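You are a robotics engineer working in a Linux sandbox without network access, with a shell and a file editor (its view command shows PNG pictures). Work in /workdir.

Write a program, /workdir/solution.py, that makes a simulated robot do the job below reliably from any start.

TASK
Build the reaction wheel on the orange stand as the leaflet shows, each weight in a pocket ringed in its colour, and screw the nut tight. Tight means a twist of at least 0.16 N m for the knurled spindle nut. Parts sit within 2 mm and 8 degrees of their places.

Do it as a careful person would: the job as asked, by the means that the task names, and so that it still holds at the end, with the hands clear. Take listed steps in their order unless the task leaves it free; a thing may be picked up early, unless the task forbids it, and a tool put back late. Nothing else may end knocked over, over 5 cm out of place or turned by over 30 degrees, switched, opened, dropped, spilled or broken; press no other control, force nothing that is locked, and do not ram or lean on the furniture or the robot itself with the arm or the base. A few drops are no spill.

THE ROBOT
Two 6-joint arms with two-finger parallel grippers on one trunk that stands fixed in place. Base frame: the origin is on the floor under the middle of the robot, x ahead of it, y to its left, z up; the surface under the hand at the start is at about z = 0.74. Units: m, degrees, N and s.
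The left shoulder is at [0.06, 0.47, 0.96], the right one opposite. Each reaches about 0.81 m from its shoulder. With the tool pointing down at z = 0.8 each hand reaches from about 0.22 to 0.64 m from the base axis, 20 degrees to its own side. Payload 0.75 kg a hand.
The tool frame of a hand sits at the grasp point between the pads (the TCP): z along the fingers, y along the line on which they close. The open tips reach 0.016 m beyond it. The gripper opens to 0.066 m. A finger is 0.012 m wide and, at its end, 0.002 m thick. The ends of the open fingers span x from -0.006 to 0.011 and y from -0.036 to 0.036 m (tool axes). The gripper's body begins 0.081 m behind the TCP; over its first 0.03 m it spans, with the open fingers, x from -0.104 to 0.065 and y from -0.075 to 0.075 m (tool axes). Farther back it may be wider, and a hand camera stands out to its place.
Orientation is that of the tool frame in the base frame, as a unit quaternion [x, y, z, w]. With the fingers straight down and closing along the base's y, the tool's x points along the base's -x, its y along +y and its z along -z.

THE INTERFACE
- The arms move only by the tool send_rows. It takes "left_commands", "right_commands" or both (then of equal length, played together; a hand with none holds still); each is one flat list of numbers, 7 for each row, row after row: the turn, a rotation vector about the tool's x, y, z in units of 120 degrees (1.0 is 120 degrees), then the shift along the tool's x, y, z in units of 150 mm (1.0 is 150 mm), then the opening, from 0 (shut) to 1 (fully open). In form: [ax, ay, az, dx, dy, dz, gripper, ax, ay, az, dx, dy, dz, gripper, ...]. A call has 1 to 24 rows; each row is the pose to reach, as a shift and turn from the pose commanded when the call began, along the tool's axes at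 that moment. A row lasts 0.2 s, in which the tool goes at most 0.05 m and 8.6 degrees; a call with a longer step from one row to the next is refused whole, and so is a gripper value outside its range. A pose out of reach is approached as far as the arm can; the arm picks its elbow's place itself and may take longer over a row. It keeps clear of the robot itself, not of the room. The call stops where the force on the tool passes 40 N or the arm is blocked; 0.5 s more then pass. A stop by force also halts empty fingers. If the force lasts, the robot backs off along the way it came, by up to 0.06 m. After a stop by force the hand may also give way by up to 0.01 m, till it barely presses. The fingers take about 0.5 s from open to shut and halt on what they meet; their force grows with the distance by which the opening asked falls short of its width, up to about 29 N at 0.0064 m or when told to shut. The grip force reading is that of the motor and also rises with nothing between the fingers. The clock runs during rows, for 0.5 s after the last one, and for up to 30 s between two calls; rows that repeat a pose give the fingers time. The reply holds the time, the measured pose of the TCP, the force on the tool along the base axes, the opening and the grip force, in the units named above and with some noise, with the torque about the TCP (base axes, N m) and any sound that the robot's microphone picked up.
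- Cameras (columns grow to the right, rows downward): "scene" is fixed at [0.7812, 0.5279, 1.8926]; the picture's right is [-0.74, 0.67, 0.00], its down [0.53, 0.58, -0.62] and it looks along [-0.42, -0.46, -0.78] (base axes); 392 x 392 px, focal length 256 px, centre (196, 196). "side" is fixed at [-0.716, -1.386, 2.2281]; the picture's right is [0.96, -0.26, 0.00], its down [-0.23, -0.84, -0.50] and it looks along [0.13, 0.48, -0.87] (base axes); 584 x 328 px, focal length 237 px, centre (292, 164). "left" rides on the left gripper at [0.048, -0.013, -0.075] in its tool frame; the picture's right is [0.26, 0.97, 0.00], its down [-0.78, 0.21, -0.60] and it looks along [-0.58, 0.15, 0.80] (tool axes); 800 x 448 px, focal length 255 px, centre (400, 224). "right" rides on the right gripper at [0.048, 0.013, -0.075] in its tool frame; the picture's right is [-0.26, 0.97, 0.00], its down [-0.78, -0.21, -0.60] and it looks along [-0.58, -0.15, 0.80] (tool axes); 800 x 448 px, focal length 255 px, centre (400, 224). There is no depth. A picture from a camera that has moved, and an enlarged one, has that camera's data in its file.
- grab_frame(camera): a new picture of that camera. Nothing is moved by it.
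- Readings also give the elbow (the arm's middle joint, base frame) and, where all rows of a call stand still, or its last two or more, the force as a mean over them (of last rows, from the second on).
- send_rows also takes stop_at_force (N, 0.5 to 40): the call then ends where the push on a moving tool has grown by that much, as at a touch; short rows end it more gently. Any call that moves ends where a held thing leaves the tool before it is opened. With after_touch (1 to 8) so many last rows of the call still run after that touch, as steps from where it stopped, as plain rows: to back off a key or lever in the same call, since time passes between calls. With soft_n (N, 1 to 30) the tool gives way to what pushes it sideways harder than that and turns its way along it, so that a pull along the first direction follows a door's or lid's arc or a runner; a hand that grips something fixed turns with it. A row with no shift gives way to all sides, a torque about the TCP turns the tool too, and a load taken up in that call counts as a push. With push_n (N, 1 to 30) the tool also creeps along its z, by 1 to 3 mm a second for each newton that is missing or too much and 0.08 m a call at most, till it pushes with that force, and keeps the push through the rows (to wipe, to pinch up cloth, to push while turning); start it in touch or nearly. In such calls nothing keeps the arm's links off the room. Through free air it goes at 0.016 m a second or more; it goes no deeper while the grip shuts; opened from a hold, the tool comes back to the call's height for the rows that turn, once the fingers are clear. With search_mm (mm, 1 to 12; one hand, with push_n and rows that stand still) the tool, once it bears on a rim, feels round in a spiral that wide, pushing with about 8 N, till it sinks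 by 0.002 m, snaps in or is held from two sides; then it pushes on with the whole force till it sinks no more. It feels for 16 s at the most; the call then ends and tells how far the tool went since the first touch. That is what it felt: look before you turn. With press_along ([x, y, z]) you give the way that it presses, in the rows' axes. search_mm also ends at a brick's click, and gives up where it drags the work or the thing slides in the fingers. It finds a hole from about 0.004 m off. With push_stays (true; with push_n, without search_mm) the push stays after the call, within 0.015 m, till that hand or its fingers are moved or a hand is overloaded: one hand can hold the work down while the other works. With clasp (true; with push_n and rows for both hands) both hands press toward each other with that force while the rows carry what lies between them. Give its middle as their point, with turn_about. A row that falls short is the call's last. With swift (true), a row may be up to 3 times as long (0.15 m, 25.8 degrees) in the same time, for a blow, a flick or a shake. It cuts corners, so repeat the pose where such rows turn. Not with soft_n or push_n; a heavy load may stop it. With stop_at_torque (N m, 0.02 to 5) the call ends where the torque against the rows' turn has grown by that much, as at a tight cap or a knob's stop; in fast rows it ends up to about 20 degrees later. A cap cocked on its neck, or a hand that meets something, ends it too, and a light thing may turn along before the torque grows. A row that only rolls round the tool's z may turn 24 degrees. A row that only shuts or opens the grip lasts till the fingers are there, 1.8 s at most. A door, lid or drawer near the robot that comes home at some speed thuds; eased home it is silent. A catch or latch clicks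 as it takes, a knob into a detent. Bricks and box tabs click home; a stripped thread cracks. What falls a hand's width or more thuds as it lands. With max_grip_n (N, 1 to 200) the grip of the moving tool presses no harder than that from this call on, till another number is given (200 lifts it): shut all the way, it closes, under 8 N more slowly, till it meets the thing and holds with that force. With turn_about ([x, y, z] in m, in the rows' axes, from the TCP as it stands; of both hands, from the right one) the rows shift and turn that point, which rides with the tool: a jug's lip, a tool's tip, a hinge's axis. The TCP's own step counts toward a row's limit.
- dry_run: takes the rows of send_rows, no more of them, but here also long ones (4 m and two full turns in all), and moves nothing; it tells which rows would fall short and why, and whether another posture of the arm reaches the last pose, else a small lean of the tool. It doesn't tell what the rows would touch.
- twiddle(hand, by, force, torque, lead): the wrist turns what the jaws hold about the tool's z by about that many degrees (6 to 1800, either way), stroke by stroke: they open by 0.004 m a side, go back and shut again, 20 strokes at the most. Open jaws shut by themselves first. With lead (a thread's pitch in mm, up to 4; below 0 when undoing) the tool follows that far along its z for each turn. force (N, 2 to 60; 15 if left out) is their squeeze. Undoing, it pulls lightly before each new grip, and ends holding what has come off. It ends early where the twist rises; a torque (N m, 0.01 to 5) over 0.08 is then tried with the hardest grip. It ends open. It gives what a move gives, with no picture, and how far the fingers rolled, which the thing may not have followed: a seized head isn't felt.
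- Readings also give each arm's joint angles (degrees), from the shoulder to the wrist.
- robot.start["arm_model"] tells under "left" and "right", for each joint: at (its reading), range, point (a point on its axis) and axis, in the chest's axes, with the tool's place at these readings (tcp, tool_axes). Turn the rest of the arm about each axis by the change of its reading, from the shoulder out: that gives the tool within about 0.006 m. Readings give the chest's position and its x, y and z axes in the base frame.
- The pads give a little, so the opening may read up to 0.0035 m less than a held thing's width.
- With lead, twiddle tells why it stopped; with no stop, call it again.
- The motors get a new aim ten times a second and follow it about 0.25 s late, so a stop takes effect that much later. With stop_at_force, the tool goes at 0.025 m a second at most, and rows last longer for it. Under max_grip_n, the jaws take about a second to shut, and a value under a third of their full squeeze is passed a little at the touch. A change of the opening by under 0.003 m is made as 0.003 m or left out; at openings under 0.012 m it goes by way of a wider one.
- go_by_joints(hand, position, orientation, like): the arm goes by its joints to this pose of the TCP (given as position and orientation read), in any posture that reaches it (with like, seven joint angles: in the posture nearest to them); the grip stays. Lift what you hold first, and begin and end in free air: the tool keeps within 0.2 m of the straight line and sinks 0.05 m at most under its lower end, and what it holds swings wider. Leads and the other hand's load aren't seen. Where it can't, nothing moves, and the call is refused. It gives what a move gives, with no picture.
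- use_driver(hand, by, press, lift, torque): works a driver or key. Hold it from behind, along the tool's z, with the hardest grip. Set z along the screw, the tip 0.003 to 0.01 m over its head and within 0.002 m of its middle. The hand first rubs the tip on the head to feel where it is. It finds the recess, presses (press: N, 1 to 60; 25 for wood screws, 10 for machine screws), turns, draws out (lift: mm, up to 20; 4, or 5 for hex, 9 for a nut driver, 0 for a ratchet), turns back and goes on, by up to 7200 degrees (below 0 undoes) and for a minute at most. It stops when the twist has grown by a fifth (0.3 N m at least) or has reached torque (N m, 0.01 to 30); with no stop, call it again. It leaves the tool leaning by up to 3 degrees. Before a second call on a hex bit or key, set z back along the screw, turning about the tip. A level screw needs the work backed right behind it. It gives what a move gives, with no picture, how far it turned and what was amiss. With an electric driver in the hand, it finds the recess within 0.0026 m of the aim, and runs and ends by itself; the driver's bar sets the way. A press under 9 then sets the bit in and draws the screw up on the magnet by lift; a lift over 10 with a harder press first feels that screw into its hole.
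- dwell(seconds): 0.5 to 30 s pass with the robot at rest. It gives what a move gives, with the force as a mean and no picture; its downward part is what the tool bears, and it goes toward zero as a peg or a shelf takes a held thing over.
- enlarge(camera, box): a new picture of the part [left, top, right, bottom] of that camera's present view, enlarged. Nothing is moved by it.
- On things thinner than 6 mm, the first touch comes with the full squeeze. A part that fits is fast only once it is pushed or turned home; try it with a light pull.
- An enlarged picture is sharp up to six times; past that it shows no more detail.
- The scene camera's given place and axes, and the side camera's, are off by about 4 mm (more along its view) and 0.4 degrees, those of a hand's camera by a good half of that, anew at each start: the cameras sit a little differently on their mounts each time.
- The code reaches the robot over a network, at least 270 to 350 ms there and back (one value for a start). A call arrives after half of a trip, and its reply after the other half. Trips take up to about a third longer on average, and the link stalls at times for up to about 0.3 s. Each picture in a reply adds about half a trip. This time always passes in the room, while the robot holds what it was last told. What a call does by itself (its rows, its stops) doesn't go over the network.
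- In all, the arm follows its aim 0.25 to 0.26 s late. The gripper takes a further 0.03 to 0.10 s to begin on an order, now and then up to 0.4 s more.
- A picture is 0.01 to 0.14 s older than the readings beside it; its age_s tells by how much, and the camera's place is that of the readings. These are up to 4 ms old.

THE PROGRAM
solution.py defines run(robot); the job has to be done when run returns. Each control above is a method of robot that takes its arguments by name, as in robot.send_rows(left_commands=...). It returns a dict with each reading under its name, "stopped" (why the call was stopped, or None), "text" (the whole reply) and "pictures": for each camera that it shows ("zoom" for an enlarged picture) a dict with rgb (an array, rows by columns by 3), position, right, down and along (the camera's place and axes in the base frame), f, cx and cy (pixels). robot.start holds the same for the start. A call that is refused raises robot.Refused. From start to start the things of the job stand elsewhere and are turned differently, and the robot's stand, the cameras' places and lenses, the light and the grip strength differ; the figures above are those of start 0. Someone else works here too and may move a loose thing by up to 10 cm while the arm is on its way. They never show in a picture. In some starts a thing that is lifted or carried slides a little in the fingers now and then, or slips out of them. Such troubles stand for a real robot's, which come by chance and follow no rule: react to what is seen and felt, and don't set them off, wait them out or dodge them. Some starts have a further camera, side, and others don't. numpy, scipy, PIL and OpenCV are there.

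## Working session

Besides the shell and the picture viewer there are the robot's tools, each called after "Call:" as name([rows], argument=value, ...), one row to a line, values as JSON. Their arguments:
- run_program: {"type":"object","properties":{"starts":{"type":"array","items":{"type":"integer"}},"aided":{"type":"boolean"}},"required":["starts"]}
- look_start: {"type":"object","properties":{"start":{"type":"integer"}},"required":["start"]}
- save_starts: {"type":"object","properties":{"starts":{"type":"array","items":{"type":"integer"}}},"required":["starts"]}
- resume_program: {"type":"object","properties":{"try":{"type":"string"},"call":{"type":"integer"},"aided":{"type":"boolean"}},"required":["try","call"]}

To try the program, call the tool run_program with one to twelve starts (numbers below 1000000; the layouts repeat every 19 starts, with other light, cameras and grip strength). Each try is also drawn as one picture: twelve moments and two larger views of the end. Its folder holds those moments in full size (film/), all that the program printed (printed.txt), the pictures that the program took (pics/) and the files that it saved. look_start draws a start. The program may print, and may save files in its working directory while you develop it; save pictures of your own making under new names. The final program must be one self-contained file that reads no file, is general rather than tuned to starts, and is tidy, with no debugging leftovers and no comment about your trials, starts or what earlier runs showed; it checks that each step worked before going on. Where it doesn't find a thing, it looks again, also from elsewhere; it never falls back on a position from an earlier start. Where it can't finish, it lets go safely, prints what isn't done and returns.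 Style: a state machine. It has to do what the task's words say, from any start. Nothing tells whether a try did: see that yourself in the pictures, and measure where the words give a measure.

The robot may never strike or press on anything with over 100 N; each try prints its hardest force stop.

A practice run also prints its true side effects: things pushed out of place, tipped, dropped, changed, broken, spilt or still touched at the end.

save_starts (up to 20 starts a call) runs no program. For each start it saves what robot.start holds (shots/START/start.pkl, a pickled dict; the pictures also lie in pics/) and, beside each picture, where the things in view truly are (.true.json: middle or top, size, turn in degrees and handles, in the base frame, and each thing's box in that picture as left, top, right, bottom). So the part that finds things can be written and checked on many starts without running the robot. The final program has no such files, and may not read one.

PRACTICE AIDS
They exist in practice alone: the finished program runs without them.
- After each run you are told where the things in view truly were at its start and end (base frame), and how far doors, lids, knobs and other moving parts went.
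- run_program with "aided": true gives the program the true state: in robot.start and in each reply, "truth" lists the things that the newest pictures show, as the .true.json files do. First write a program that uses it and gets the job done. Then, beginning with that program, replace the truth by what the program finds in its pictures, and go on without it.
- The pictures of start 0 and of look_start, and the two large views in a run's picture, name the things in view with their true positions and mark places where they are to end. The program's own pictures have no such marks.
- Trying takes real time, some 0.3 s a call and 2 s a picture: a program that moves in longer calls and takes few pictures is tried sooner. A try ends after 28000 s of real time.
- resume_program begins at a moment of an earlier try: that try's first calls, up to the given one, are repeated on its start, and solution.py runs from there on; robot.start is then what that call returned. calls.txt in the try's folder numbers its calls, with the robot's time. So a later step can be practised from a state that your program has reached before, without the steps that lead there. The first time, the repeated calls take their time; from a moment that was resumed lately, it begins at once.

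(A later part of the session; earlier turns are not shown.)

Call:
resume_program(try="014_start0", call=424, aided=true)

```text
start 0: the program ran to its end; ended at 678 s after 93 calls; force stops 0; side effects: none; picture: runs/015_start0/film.png
truly, at the start (base frame, m): spacer ring middle [0.4, 0.207, 0.745], turned -93.0 degrees; pocketed reaction wheel middle [0.555, 0.369, 0.751], turned -61.0 degrees; brass rim weight middle [0.371, -0.063, 0.75], turned -86.0 degrees; steel rim weight middle [0.369, 0.055, 0.75], turned -113.0 degrees; aluminium rim weight middle [0.327, -0.113, 0.75], turned -63.0 degrees; steel rim weight middle [0.552, -0.109, 0.75], turned -74.0 degrees; brass rim weight middle [0.382, -0.005, 0.75], turned -55.0 degrees; steel rim weight middle [0.397, -0.145, 0.75], turned -106.0 degrees; steel rim weight middle [0.497, -0.061, 0.75], turned -85.0 degrees; clamp disc middle [0.589, -0.025, 0.746], turned -84.0 degrees; knurled spindle nut middle [0.513, 0.229, 0.747], turned -57.0 degrees
truly, at the end (base frame, m): pocketed reaction wheel middle [0.492, 0.11, 0.805], turned -89.0 degrees; brass rim weight middle [0.371, -0.063, 0.75], turned -86.0 degrees; steel rim weight middle [0.519, 0.085, 0.807], turned -99.0 degrees; aluminium rim weight middle [0.327, -0.113, 0.75], turned -63.0 degrees; steel rim weight middle [0.552, -0.109, 0.75], turned -74.0 degrees; brass rim weight middle [0.492, 0.147, 0.807], turned -19.0 degrees; steel rim weight middle [0.397, -0.145, 0.75], turned -106.0 degrees; steel rim weight middle [0.497, -0.061, 0.75], turned -85.0 degrees; clamp disc middle [0.492, 0.11, 0.823], turned -44.0 degrees; knurled spindle nut middle [0.492, 0.11, 0.838], turned 132.0 degrees; leaflet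 middle [0.773, 0.233, 0.873], turned -95.0 degrees
.9, 2.3, -0.2] 0.0286 7.8 []
  t roll 18.3 lag [-0.03 -0.46 -0.09 -0.05 -0.43  0.09] foot [-1.04  1.35 86.15] [0.11, 0.16, -0.02] [0.6, -0.2, 2.3] 0.0286 8.2 []
  t roll 19.7 lag [ 0.   -0.38 -0.25 -0.1  -0.28  0.74] foot [-1.11  1.23 86.16] [0.01, -0.03, 0.1] [-2.6, 1.8, -0.4] 0.0286 8.0 []
[(138.0, [0.831, 0.846])]
 harder roll 19.9 lag [-0.04 -0.4  -0.2   0.01 -0.29  0.53] foot [-1.04  1.11 86.14] [0.05, 0.05, 0.07] [-1.3, 1.2, 0.4] 0.0283 18.5 []
  t roll 21.2 lag [ 0.02 -0.51  0.03 -0.12 -0.46  1.18] foot [-0.92  0.95 86.26] [-0.01, -0.1, 0.14] [-5.8, 3.6, -0.1] 0.0283 19.1 []
  t roll 22.9 lag [-0.01 -0.54  0.09 -0.04 -0.52  1.54] foot [-0.95  0.94 86.35] [0.0, -0.07, 0.22] [-3.6, 1.9, 0.7] 0.0283 19.5 []
  t roll 24.5 lag [-0.04 -0.45 -0.08  0.04 -0.36  1.91] foot [-0.95  0.91 86.34] [-0.02, -0.04, 0.25] [-3.0, 2.1, 0.9] 0.0283 19.9 []
  t roll 26.5 lag [-0.02 -0.55  0.11  0.   -0.51  1.86] foot [-0.85  0.83 86.34] [0.01, -0.08, 0.26] [-4.1, 2.4, 0.2] 0.0283 19.7 []
  t roll 29.2 lag [-0.03 -0.43 -0.1   0.06 -0.25  1.26] foot [-0.73  0.57 86.44] [0.04, -0.01, 0.19] [-1.1, -0.4, 0.8] 0.0286 16.9 []
  t roll 30.5 lag [-0.03 -0.44 -0.06  0.04 -0.3   1.93] foot [-0.73  0.69 86.44] [0.03, -0.03, 0.25] [-0.7, 0.8, 1.4] 0.0286 17.6 []
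  t roll 32.5 lag [-0.08 -0.46 -0.05  0.12 -0.34  1.9 ] foot [-0.76  0.89 86.32] [0.02, -0.1, 0.28] [-1.7, 1.1, 1.2] 0.0288 17.7 []
  t roll 34.3 lag [-0.08 -0.36 -0.25  0.09 -0.19  2.08] foot [-0.74  1.08 86.33] [0.01, -0.06, 0.26] [-2.1, 1.4, 1.5] 0.0288 18.2 []
  t roll 36.9 lag [-0.11 -0.54  0.09  0.05 -0.65  1.55] foot [-0.9   1.76 86.33] [-0.04, -0.11, 0.23] [-4.9, 3.6, 0.1] 0.0288 18.9 []
  t roll 38.5 lag [-0.14 -0.3  -0.38  0.02 -0.23  1.86] foot [-0.75  2.12 86.24] [0.11, 0.01, 0.26] [0.1, 0.0, 6.0] 0.0288 18.4 []
  t roll 41.7 lag [-0.27 -0.47 -0.02  0.19 -0.75  0.72] foot [-0.86  2.98 86.5 ] [0.07, 0.18, 0.12] [-6.3, 5.2, -0.6] 0.0286 17.6 []
  t roll 42.6 lag [-0.25 -0.35 -0.28  0.06 -0.52  1.76] foot [-0.7   3.28 86.33] [0.1, -0.03, 0.24] [-2.9, 2.5, 3.6] 0.0286 18.3 []
  t roll 45.0 lag [-0.26 -0.38 -0.2   0.02 -0.63  1.41] foot [-0.61  3.61 86.43] [0.04, -0.1, 0.12] [-7.2, 5.7, 1.3] 0.0283 18.0 []
  t roll 47.1 lag [-0.34 -0.42 -0.14  0.09 -0.72  1.3 ] foot [-0.44  4.01 86.32] [0.05, 0.03, 0.14] [-2.5, 2.6, 4.6] 0.0283 17.2 []
[(132.0, [0.831, 0.846])]
 open roll 48.4 lag [-0.29 -0.44 -0.14  0.01 -0.03  0.04] foot [ 1.41  2.26 86.06] [0.09, 0.05, -0.05] [2.6, -1.1, 0.0] 0.0394 0.1 []
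[(132.0, [0.831, 0.846])]
```

```bash
cd /workdir && cat runs/015_start0/printed.txt | sed 's/array//g' | cut -c1-200
```

```text
start roll 2.4 lag [ 0.   0.3  0.   0.  -0.3  0. ] foot [ 0.63 -0.69 94.08] [-0.13, 0.03, 0.01] [-6.0, 5.0, 4.3] 0.0281 29.4 []
first roll 91.7 lag [ 0.06  0.29 -0.07  0.05 -0.47  0.75] foot [-0.63 -0.64 93.66] [-0.01, -0.15, 0.03] [-4.9, 3.2, 6.1] 0.0281 29.2 []
[(-144.0, [0.835, 0.85])]
 open roll 92.4 lag [ 0.07  0.23  0.01 -0.06 -0.21  0.  ] foot [ 0.56 -1.19 93.49] [0.09, 0.06, -0.02] [0.1, 1.5, 0.8] 0.0401 0.0 []
 back roll -87.5 lag [ 0.05  0.22 -0.24 -0.11  0.21 -0.13] foot [ 1.1  -1.13 92.  ] [0.02, -0.04, 0.0] [-1.9, 1.2, 0.2] 0.0401 0.1 []
 shut roll -87.5 lag [-0.01  0.33 -0.55 -0.    0.1  -0.06] foot [-0.08  0.04 91.57] [0.1, 0.11, -0.02] [0.1, 0.1, 5.8] 0.0286 7.9 []
stroke roll 92.1 lag [ 0.04  0.21 -0.45 -0.05  0.03  0.36] foot [-0.29 -0.14 90.88] [0.12, 0.14, 0.02] [0.4, -1.0, 3.5] 0.0286 8.5 []
[(36.0, [0.834, 0.849])]
 open roll 92.3 lag [-0.04  0.18 -0.58  0.    0.29  0.16] foot [ 0.32  0.13 89.87] [0.06, 0.05, 0.0] [2.1, -0.8, 1.2] 0.0396 0.1 []
 back roll -87.1 lag [-0.02  0.12 -0.14  0.04 -0.01 -0.48] foot [ 0.72 -0.7  91.57] [0.11, 0.12, 0.01] [1.0, -1.6, 0.2] 0.0396 0.0 []
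 shut roll -87.3 lag [-0.05  0.1  -0.19  0.04 -0.2  -0.25] foot [ 0.17  0.17 91.16] [0.13, 0.07, 0.03] [0.3, 0.0, 5.4] 0.0286 8.9 []
stroke roll 92.2 lag [-0.07  0.   -0.09  0.26 -0.29  0.21] foot [-0.3  -0.25 90.72] [0.11, 0.1, 0.06] [-2.6, 2.2, 1.9] 0.0286 8.2 []
[(-143.0, [0.833, 0.848])]
 open roll 92.2 lag [-0.06 -0.03 -0.03 -0.11 -0.26  0.18] foot [ 0.7   0.51 90.69] [0.06, 0.03, -0.01] [-1.5, 1.5, 1.1] 0.0396 0.0 []
 back roll -87.0 lag [-0.05 -0.13  0.16 -0.01 -0.42 -0.58] foot [ 0.46  0.11 90.67] [0.02, 0.02, 0.01] [-1.4, 0.5, 1.4] 0.0396 0.1 []
 shut roll -87.6 lag [-0.04 -0.02 -0.18 -0.01 -0.18  0.03] foot [ 0.06  0.3  90.06] [0.08, 0.01, -0.01] [0.1, -0.1, 3.9] 0.0286 8.5 []
stroke roll 91.8 lag [ 0.02 -0.06 -0.23  0.11 -0.12  0.58] foot [-0.67 -0.42 89.34] [0.07, 0.06, 0.03] [-0.3, -0.5, 3.0] 0.0286 8.6 []
[(37.0, [0.833, 0.848])]
 open roll 92.5 lag [ 0.    0.03 -0.39  0.05  0.09 -0.06] foot [-0.23 -0.24 89.36] [0.01, -0.02, -0.01] [-3.7, 2.9, 0.1] 0.0396 0.1 []
 back roll -87.2 lag [-0.09 -0.06 -0.17 -0.06 -0.01 -0.38] foot [ 1.01  0.47 89.68] [-0.02, 0.01, -0.02] [-0.1, 0.7, -0.5] 0.0396 0.1 []
 shut roll -87.6 lag [-0.08  0.02 -0.29 -0.11 -0.05 -0.  ] foot [ 0.6   0.91 89.79] [-0.02, -0.1, 0.0] [-5.6, 3.5, 1.9] 0.0288 7.7 []
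stroke roll 91.7 lag [ 0.12 -0.16 -0.11 -0.05 -0.18  0.71] foot [-0.84 -0.79 88.97] [-0.04, -0.15, 0.03] [-3.4, 3.0, 1.3] 0.0288 8.1 []
[(-143.0, [0.832, 0.847])]
 open roll 92.6 lag [-0.05 -0.06 -0.22 -0.01 -0.09 -0.14] foot [ 0.17  0.4  89.37] [0.02, -0.04, -0.01] [-3.4, 2.1, 0.4] 0.0396 0.0 []
 back roll -87.3 lag [-0.11 -0.21 -0.19  0.04  0.12 -0.32] foot [ 0.87  0.26 88.06] [-0.01, -0.07, 0.01] [-2.8, 2.2, 0.2] 0.0396 0.1 []
 shut roll -87.4 lag [-0.07 -0.31  0.01 -0.06 -0.19 -0.14] foot [ 0.56  0.53 88.17] [-0.05, -0.09, 0.03] [-4.2, 2.8, -0.4] 0.0286 8.5 []
stroke roll 91.7 lag [ 0.06 -0.29 -0.12  0.06 -0.1   0.72] foot [-0.68 -0.6  87.65] [-0.11, -0.15, 0.04] [-2.5, 1.3, 1.2] 0.0286 8.5 []
[(37.0, [0.831, 0.846])]
 open roll 92.6 lag [-0.01 -0.21 -0.28  0.1   0.05 -0.23] foot [-0.37 -0.22 87.64] [0.03, -0.01, 0.02] [-0.1, -0.1, 0.1] 0.0396 0.1 []
 back roll -87.1 lag [-0.1  -0.23 -0.34 -0.11  0.23 -0.45] foot [ 1.    0.9  87.09] [-0.05, -0.1, -0.02] [-3.4, 2.4, 0.0] 0.0396 0.1 []
 shut roll -87.5 lag [-0.12 -0.26 -0.23 -0.06  0.01 -0.06] foot [ 0.66  1.13 87.37] [-0.09, -0.1, 0.05] [-4.2, 3.5, -0.2] 0.0288 8.7 []
  s roll -78.0 lag [-0.1  -0.16 -0.4  -0.1   0.19  0.4 ] foot [ 0.69  1.01 87.48] [0.05, 0.04, 0.04] [-1.3, -0.6, 0.1] 0.0288 8.9 []
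  s roll -68.1 lag [-0.1  -0.28 -0.19 -0.09  0.03  0.54] foot [ 0.77  0.92 87.38] [0.12, 0.07, 0.04] [0.2, -1.0, -0.5] 0.0288 8.8 []
  s roll -58.0 lag [-0.1  -0.26 -0.23 -0.08  0.12  0.44] foot [ 0.89  0.7  87.38] [0.07, 0.02, 0.03] [-0.3, 1.5, -0.6] 0.0288 8.8 []
  s roll -48.2 lag [-0.11 -0.27 -0.2  -0.03  0.18  0.58] foot [ 1.09  0.48 87.37] [0.13, 0.03, 0.07] [2.1, -2.2, 0.2] 0.0288 8.6 []
  s roll -38.2 lag [-0.05 -0.3  -0.13 -0.04  0.11  0.65] foot [ 0.78  0.08 87.47] [0.14, 0.02, 0.0] [2.5, -2.7, 0.6] 0.0288 8.2 []
  s roll -28.2 lag [-0.05 -0.22 -0.3   0.01  0.31  0.65] foot [ 0.8  -0.16 87.47] [0.09, -0.04, 0.01] [2.0, -1.9, 0.5] 0.0288 8.8 []
  s roll -18.2 lag [ 0.01 -0.25 -0.26 -0.11  0.29  0.57] foot [ 0.73 -0.34 87.39] [0.08, 0.05, 0.06] [2.6, -1.7, 0.4] 0.0288 8.7 []
  s roll -8.2 lag [-0.01 -0.39  0.01 -0.06  0.12  0.57] foot [ 0.9  -0.53 87.28] [0.02, 0.01, 0.02] [0.8, -1.2, 0.6] 0.0288 8.6 []
  s roll 2.2 lag [-0.02 -0.24 -0.31  0.04  0.44  0.19] foot [ 0.81 -0.79 87.17] [0.08, 0.09, 0.04] [1.9, -1.6, 0.3] 0.0288 8.7 []
  s roll 12.0 lag [ 0.02 -0.14 -0.52 -0.02  0.65  0.41] foot [ 0.75 -0.91 87.08] [0.08, 0.05, 0.02] [3.5, -2.8, 5.8] 0.0288 8.6 []
  s roll 21.9 lag [ 0.04 -0.34 -0.13 -0.    0.22  0.49] foot [ 0.39 -0.95 87.17] [-0.03, -0.11, 0.02] [-2.0, 0.9, -0.3] 0.0288 9.0 []
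  s roll 32.0 lag [ 0.01 -0.27 -0.29  0.09  0.41  0.39] foot [ 0.38 -1.09 86.95] [0.11, 0.1, 0.01] [3.8, -4.6, 4.2] 0.0288 8.5 []
  s roll 42.0 lag [ 0.01 -0.2  -0.34  0.23  0.33  0.38] foot [-0.16 -1.2  87.43] [-0.07, -0.15, 0.01] [-0.9, -0.3, 0.4] 0.0288 8.3 []
  s roll 52.0 lag [ 0.04 -0.23 -0.28  0.14  0.25  0.45] foot [-0.25 -1.18 87.44] [0.08, 0.01, 0.01] [1.9, -1.9, -0.2] 0.0288 8.4 []
  s roll 61.9 lag [ 0.08 -0.24 -0.27  0.07  0.21  0.51] foot [-0.44 -1.15 87.35] [-0.06, 0.09, 0.01] [-0.4, -1.4, -0.3] 0.0288 9.2 []
  s roll 72.0 lag [ 0.11 -0.28 -0.22  0.02  0.14  0.41] foot [-0.54 -1.13 87.26] [0.02, 0.01, 0.05] [-0.8, 0.0, 0.4] 0.0288 8.8 []
  s roll 82.2 lag [ 0.1  -0.23 -0.39  0.02  0.31  0.19] foot [-0.52 -1.04 86.86] [0.0, -0.09, 0.04] [-1.7, 1.2, 1.9] 0.0286 8.6 []
  s roll 92.0 lag [ 0.07 -0.27 -0.32  0.11  0.17  0.46] foot [-0.77 -0.93 86.84] [-0.07, -0.07, 0.01] [-1.3, 0.2, -0.8] 0.0286 8.5 []
 open roll 92.6 lag [-0.08 -0.35 -0.11  0.05 -0.08 -0.14] foot [ 0.22  0.52 87.15] [-0.02, -0.06, 0.07] [-1.8, 0.4, -0.5] 0.0396 0.1 []
 back roll -87.4 lag [-0.08 -0.27 -0.3  -0.01  0.2  -0.19] foot [ 0.57  0.49 86.86] [0.0, -0.03, -0.01] [0.3, 0.3, -0.7] 0.0396 0.1 []
 shut roll -87.5 lag [-0.07 -0.33 -0.17 -0.06  0.02 -0.11] foot [ 0.46  0.63 86.97] [-0.08, -0.12, 0.02] [-3.2, 2.8, -0.5] 0.0286 8.5 []
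  s roll -77.9 lag [-0.08 -0.3  -0.23 -0.    0.1   0.3 ] foot [ 0.45  0.5  86.96] [0.05, 0.0, 0.05] [2.3, -2.4, 0.9] 0.0286 8.1 []
  s roll -68.0 lag [-0.07 -0.26 -0.33 -0.02  0.24  0.44] foot [ 0.57  0.38 86.87] [0.09, 0.02, 0.05] [-0.5, -1.1, 0.0] 0.0286 8.0 []
  s roll -58.0 lag [-0.04 -0.3  -0.26 -0.07  0.19  0.38] foot [ 0.59  0.3  86.88] [0.08, 0.02, 0.02] [-0.5, 1.6, -0.6] 0.0286 7.8 []
  s roll -48.1 lag [-0.05 -0.41 -0.03 -0.03 -0.02  0.53] foot [ 0.55  0.21 86.97] [0.11, 0.02, 0.02] [1.8, -0.7, -0.2] 0.0286 8.0 []
  s roll -38.2 lag [-0.07 -0.41 -0.05  0.04  0.04  0.62] foot [ 0.64  0.09 86.86] [0.08, 0.03, 0.02] [2.2, -2.4, 0.1] 0.0286 8.1 []
  s roll -27.9 lag [-0.02 -0.31 -0.23 -0.03  0.17  0.35] foot [ 0.37 -0.01 86.87] [0.02, -0.1, 0.05] [-0.8, -1.1, 0.1] 0.0286 7.6 []
  s roll -18.7 lag [-0.03 -0.36 -0.14  0.    0.1   1.08] foot [ 0.36 -0.11 86.86] [-0.01, -0.06, 0.06] [-0.2, -0.8, 0.6] 0.0286 8.0 []
  s roll -9.1 lag [ 0.02 -0.49  0.06 -0.01 -0.18  1.53] foot [-0.18 -0.16 86.66] [-0.05, -0.09, 0.18] [-0.7, 0.6, 1.4] 0.0288 8.3 []
[(141.0, [0.831, 0.846])]
  t roll -7.1 lag [-0.01 -0.44 -0.05  0.07 -0.13  1.46] foot [-0.4  -0.07 86.54] [0.02, -0.06, 0.2] [-1.4, 1.3, 1.3] 0.0288 9.3 []
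  t roll -5.3 lag [ 0.   -0.45 -0.04  0.04 -0.18  1.7 ] foot [-0.51  0.05 86.54] [0.01, -0.05, 0.21] [-2.1, 1.4, 2.5] 0.029 9.2 []
  t roll -2.8 lag [-0.04 -0.41 -0.08  0.15 -0.31  1.24] foot [-0.96  0.46 86.72] [-0.01, -0.09, 0.18] [-5.6, 3.4, 0.1] 0.029 9.5 []
  t roll -0.9 lag [-0.05 -0.43 -0.05  0.16 -0.49  1.32] foot [-1.4   0.8  86.71] [-0.06, -0.07, 0.2] [-5.4, 4.0, -0.1] 0.0293 9.8 []
  t roll 0.9 lag [-0.05 -0.49  0.05  0.17 -0.68  1.51] foot [-1.73  1.04 86.61] [-0.02, -0.06, 0.23] [-6.3, 4.5, 0.2] 0.0293 10.1 []
  t roll 2.7 lag [-0.04 -0.53  0.12  0.13 -0.77  1.67] foot [-1.73  1.16 86.61] [0.16, 0.04, 0.24] [-2.6, 2.6, 4.2] 0.0293 10.1 []
  t roll 5.7 lag [-0.07 -0.33 -0.41  0.19 -0.48  0.68] foot [-2.45  1.86 85.8 ] [0.16, 0.06, 0.1] [-0.8, 1.3, 4.6] 0.029 9.7 []
  t roll 7.1 lag [-0.09 -0.33 -0.46  0.16 -0.47  1.32] foot [-2.45  2.18 85.6 ] [-0.01, -0.08, 0.19] [-5.0, 3.8, 4.5] 0.0288 9.2 []
  t roll 9.3 lag [-0.1  -0.16 -0.73  0.12 -0.44  1.16] foot [-2.85  2.91 85.91] [0.02, -0.09, 0.15] [-8.7, 6.3, 0.5] 0.0286 7.6 []
  t roll 12.0 lag [-0.02 -0.36 -0.29 -0.16 -0.8   0.44] foot [-2.51  2.89 86.15] [0.07, 0.05, -0.01] [-6.2, 6.1, 0.2] 0.0288 8.6 []
  t roll 14.5 lag [-0.01 -0.33 -0.31 -0.15 -0.62 -0.08] foot [-2.07  2.44 86.36] [0.06, -0.04, -0.04] [-7.5, 5.4, 0.7] 0.0288 8.4 []
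  t roll 16.1 lag [-0.03 -0.36 -0.26 -0.09 -0.56  0.3 ] foot [-1.77  2.1  86.35] [0.13, 0.08, 0.04] [-3.9, 2.3, -0.2] 0.0286 7.8 []
  t roll 18.3 lag [-0.03 -0.46 -0.09 -0.05 -0.43  0.09] foot [-1.04  1.35 86.15] [0.11, 0.16, -0.02] [0.6, -0.2, 2.3] 0.0286 8.2 []
  t roll 19.7 lag [ 0.   -0.38 -0.25 -0.1  -0.28  0.74] foot [-1.11  1.23 86.16] [0.01, -0.03, 0.1] [-2.6, 1.8, -0.4] 0.0286 8.0 []
[(138.0, [0.831, 0.846])]
 harder roll 19.9 lag [-0.04 -0.4  -0.2   0.01 -0.29  0.53] foot [-1.04  1.11 86.14] [0.05, 0.05, 0.07] [-1.3, 1.2, 0.4] 0.0283 18.5 []
  t roll 21.2 lag [ 0.02 -0.51  0.03 -0.12 -0.46  1.18] foot [-0.92  0.95 86.26] [-0.01, -0.1, 0.14] [-5.8, 3.6, -0.1] 0.0283 19.1 []
  t roll 22.9 lag [-0.01 -0.54  0.09 -0.04 -0.52  1.54] foot [-0.95  0.94 86.35] [0.0, -0.07, 0.22] [-3.6, 1.9, 0.7] 0.0283 19.5 []
  t roll 24.5 lag [-0.04 -0.45 -0.08  0.04 -0.36  1.91] foot [-0.95  0.91 86.34] [-0.02, -0.04, 0.25] [-3.0, 2.1, 0.9] 0.0283 19.9 []
  t roll 26.5 lag [-0.02 -0.55  0.11  0.   -0.51  1.86] foot [-0.85  0.83 86.34] [0.01, -0.08, 0.26] [-4.1, 2.4, 0.2] 0.0283 19.7 []
  t roll 29.2 lag [-0.03 -0.43 -0.1   0.06 -0.25  1.26] foot [-0.73  0.57 86.44] [0.04, -0.01, 0.19] [-1.1, -0.4, 0.8] 0.0286 16.9 []
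  t roll 30.5 lag [-0.03 -0.44 -0.06  0.04 -0.3   1.93] foot [-0.73  0.69 86.44] [0.03, -0.03, 0.25] [-0.7, 0.8, 1.4] 0.0286 17.6 []
  t roll 32.5 lag [-0.08 -0.46 -0.05  0.12 -0.34  1.9 ] foot [-0.76  0.89 86.32] [0.02, -0.1, 0.28] [-1.7, 1.1, 1.2] 0.0288 17.7 []
  t roll 34.3 lag [-0.08 -0.36 -0.25  0.09 -0.19  2.08] foot [-0.74  1.08 86.33] [0.01, -0.06, 0.26] [-2.1, 1.4, 1.5] 0.0288 18.2 []
  t roll 36.9 lag [-0.11 -0.54  0.09  0.05 -0.65  1.55] foot [-0.9   1.76 86.33] [-0.04, -0.11, 0.23] [-4.9, 3.6, 0.1] 0.0288 18.9 []
  t roll 38.5 lag [-0.14 -0.3  -0.38  0.02 -0.23  1.86] foot [-0.75  2.12 86.24] [0.11, 0.01, 0.26] [0.1, 0.0, 6.0] 0.0288 18.4 []
  t roll 41.7 lag [-0.27 -0.47 -0.02  0.19 -0.75  0.72] foot [-0.86  2.98 86.5 ] [0.07, 0.18, 0.12] [-6.3, 5.2, -0.6] 0.0286 17.6 []
  t roll 42.6 lag [-0.25 -0.35 -0.28  0.06 -0.52  1.76] foot [-0.7   3.28 86.33] [0.1, -0.03, 0.24] [-2.9, 2.5, 3.6] 0.0286 18.3 []
  t roll 45.0 lag [-0.26 -0.38 -0.2   0.02 -0.63  1.41] foot [-0.61  3.61 86.43] [0.04, -0.1, 0.12] [-7.2, 5.7, 1.3] 0.0283 18.0 []
  t roll 47.1 lag [-0.34 -0.42 -0.14  0.09 -0.72  1.3 ] foot [-0.44  4.01 86.32] [0.05, 0.03, 0.14] [-2.5, 2.6, 4.6] 0.0283 17.2 []
[(132.0, [0.831, 0.846])]
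 open roll 48.4 lag [-0.29 -0.44 -0.14  0.01 -0.03  0.04] foot [ 1.41  2.26 86.06] [0.09, 0.05, -0.05] [2.6, -1.1, 0.0] 0.0394 0.1 []
[(132.0, [0.831, 0.846])]
```

```bash
cd /workdir; ls; ls src tmp runs; cat src/a_core.py; cat src/y_arm.py
```

```text
ba.py
ba2.py
ba3.py
ef.py
em.py
em2.py
fit0.py
g1.py
g2.py
g3.py
kin.py
lib0.py
lib1.py
lm.py
mont.py
pics
plot.py
runs
shots
solution.py
src
start0
tmp
runs:
002_start1
003_start0
004_start0
005_start0
005_start3
005_start5
006_start0
006_start3
007_start0
008_start0
009_start0
009_start3
010_start0
011_start0
012_start0
013_start0
014_start0
015_start0

src:
a_core.py
x1.py
x2.py
x3.py
x4.py
x5.py
x6.py
x7.py
x_exp.py
y_arm.py

tmp:
ba.pkl
ba3.pkl
cal.py
g1.pkl
m.png
m_a.png
m_b.png
m_c.png
v.png
v2.png
import math

import cv2
import numpy as np
from scipy.spatial.transform import Rotation

MM = 0.001
DEG = math.pi / 180
TABLE = 0.74
UP = np.array([0.0, 0.0, 1.0])
X, Y, Z = np.eye(3)


# ---------------------------------------------------------------- poses

def turn(vector):
    """Rotation matrix of a rotation vector."""
    return cv2.Rodrigues(np.asarray(vector, float))[0]


def turn_of(matrix):
    """Rotation vector of a rotation matrix."""
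    return Rotation.from_matrix(matrix).as_rotvec()


def pose(position=(0, 0, 0), rotation=np.eye(3)):
    T = np.eye(4)
    T[:3, :3] = rotation
    T[:3, 3] = position
    return T


def inv(T):
    return pose(-T[:3, 3] @ T[:3, :3], T[:3, :3].T)


def step(twist):
    """Pose of a small motion given as (rotation vector, shift)."""
    return pose(twist[3:], turn(twist[:3]))


def step_between(A, B):
    """The motion from pose A to pose B, in the axes of A."""
    D = inv(A) @ B
    return np.r_[turn_of(D[:3, :3]), D[:3, 3]]


def apply(T, points):
    return points @ T[:3, :3].T + T[:3, 3]


def shifted(T, shift):
    return pose(T[:3, 3] + shift, T[:3, :3])


def norm(v):
    return np.linalg.norm(v, axis=-1)


def wrap(angle, period=2 * math.pi):
    return (angle + period / 2) % period - period / 2


# ---------------------------------------------------------------- arm geometry

SHOULDER = {'left': np.array([0.06, 0.47, 0.96]), 'right': np.array([0.06, -0.47, 0.96])}
UPPER_ARM, ELBOW_OFFSET, FOREARM, HAND = 0.3, 0.05955, 0.3, 0.1998
LINKS = np.array([[0, 0, 0], [0, 0, 0], [ELBOW_OFFSET, 0, UPPER_ARM], [0, 0, FOREARM], [0, 0, 0], [0, 0, HAND]])
AXES = np.array([Z, Y, Y, Z, Y, Z])
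FINGERS_DOWN = np.diag([-1.0, 1.0, -1.0])


def forward(q):
    """Tool pose relative to the shoulder, with the joints' axes and places."""
    R, p, axes, places = np.eye(3), np.zeros(3), [], []
    for link, axis, angle in zip(LINKS, AXES, q):
        p = p + R @ link
        axes.append(R @ axis)
        places.append(p)
        R = R @ turn(axis * angle)
    return pose(p, R), np.array(axes), np.array(places)


def inverse(T):
    """Joint angles (elbow up, wrist bent down) for a tool pose relative to the shoulder."""
    wrist = T[:3, 3] - HAND * T[:3, 2]
    upper, lean = math.hypot(ELBOW_OFFSET, UPPER_ARM), math.atan2(ELBOW_OFFSET, UPPER_ARM)
    bend = math.acos(np.clip((wrist @ wrist - upper ** 2 - FOREARM ** 2) / (2 * upper * FOREARM), -1, 1))
    base = math.atan2(wrist[1], wrist[0])
    shoulder = (math.atan2(norm(wrist[:2]), wrist[2]) - lean
                - math.atan2(FOREARM * math.sin(bend), upper + FOREARM * math.cos(bend)))
    M = (turn(Z * base) @ turn(Y * (shoulder + bend + lean))).T @ T[:3, :3]
    return np.array([base, shoulder, bend + lean, math.atan2(M[1, 2], M[0, 2]),
                     math.acos(np.clip(M[2, 2], -1, 1)), math.atan2(M[2, 1], -M[2, 0])])


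def bearing(side, point):
    d = np.asarray(point)[:2] - SHOULDER[side][:2]
    return math.atan2(d[1], d[0])


def aimed(side, point, lean=0.0, roll=0.0):
    """Tool axes at a point: fingers down, leaning away from the shoulder, then turned about the vertical."""
    return turn(Z * (bearing(side, point) + roll)) @ turn(-Y * lean) @ FINGERS_DOWN
import pickle
np.set_printoptions(precision=2,suppress=True,linewidth=170)
LOG=[]
RISE=-1.7*DEG
class Arm:
    def __init__(s,robot,side,x):
        s.robot=robot;s.side=side;s.x=np.array(x);s.reading=robot.start;s.command=s.joints;s.opening=1.0
        s.lag=np.array([0,0.15,0.2,0,-0.3,0])*DEG
    @property
    def joints(s):
        return inverse(pose(s.reading[s.side+'_position']-SHOULDER[s.side],Rotation.from_quat(s.reading[s.side+'_orientation']).as_matrix()))
    def pose_at(s,q):return pose(SHOULDER[s.side])@step(s.x[6:12])@forward(q+s.x[:6])[0]
    def joints_for(s,T):return inverse(inv(step(s.x[6:12]))@shifted(T,-SHOULDER[s.side]))-s.x[:6]
    @property
    def pose(s):return s.pose_at(s.joints)
    def play(s,path,opening=None,**kw):
        s.opening=s.opening if opening is None else opening
        for k in range(0,len(path),20):
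            A=forward(s.command)[0];rows=[]
            for q in path[k:k+20]:
                d=step_between(A,forward(q)[0]);rows+=[*(d[:3]/(120*DEG)),*(d[3:]/0.15),s.opening]
            s.reading=s.robot.send_rows(**{s.side+'_commands':[float(v) for v in rows]},**kw);s.command=q
            if s.reading['stopped']:print('STOP',s.reading['stopped'])
    def move(s,T,pace=0.03,opening=None):
        A=s.pose_at(s.command-s.lag);d=step_between(A,T);q=s.joints_for(T)
        n=max(1,math.ceil(norm(d[3:])/pace),math.ceil(norm(d[:3])/(7*DEG)))
        lag=s.lag.copy()
        if q[1]<s.joints[1]-0.5*DEG:lag[1]+=RISE
        s.play([s.joints_for(A@step(d*i/n))+s.lag+(lag-s.lag)*i/n for i in range(1,n+1)]+[q+lag],opening)
    def snap(s,tag,box=None):
        r=s.robot.grab_frame(camera=s.side) if box is None else s.robot.enlarge(camera=s.side,box=box)
        pic=r['pictures'][s.side if box is None else 'zoom']
        LOG.append(dict(tag=tag,side=s.side,pic=pic,read={k:v for k,v in s.reading.items() if k.startswith(s.side)},truth=r.get('truth'),true=s.pose))
        return r.get('truth')
def P(p,z):return np.array([p[0],p[1],TABLE+z])
def tool(p,Rm,grip):return pose(p-Rm@grip,Rm)
def servo(A,Rm,foot,target,level,gain=0.6,sweep=0.0):
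    q=A.joints;here=apply(A.pose,foot)
    at=lambda z:A.joints_for(tool(np.r_[target[:2],z],Rm,foot))
    now=at(here[2]);free=np.arange(6)!=1
    A.lag[free]+=gain*(now-q)[free]
    cmd=np.where(free,at(max(level,here[2]-0.001)),at(level))+A.lag
    path=[cmd]
    if sweep:
        T,ax,pl=forward(q);Jw=np.cross(ax[3:5],apply(T,foot)-pl[3:5]).T[:2]
        J=np.zeros((6,2));J[3:5]=np.linalg.inv(Jw)
        t=np.arange(1,17)/16;r=sweep*np.sin(t*math.pi)
        path+=[cmd+J@[a*math.cos(b),a*math.sin(b)] for a,b in zip(r,t*5*math.pi)]
    A.play(path)
def say(A,tag,Rm,foot,target):
    c=A.pose;print(tag,'foot',(apply(c,foot)-P(target,0))/MM,'rot',turn_of(c[:3,:3]@Rm.T)/DEG,'cmd-read',(A.command-A.joints)/DEG,'F',A.reading[A.side+'_ft_force'])
```

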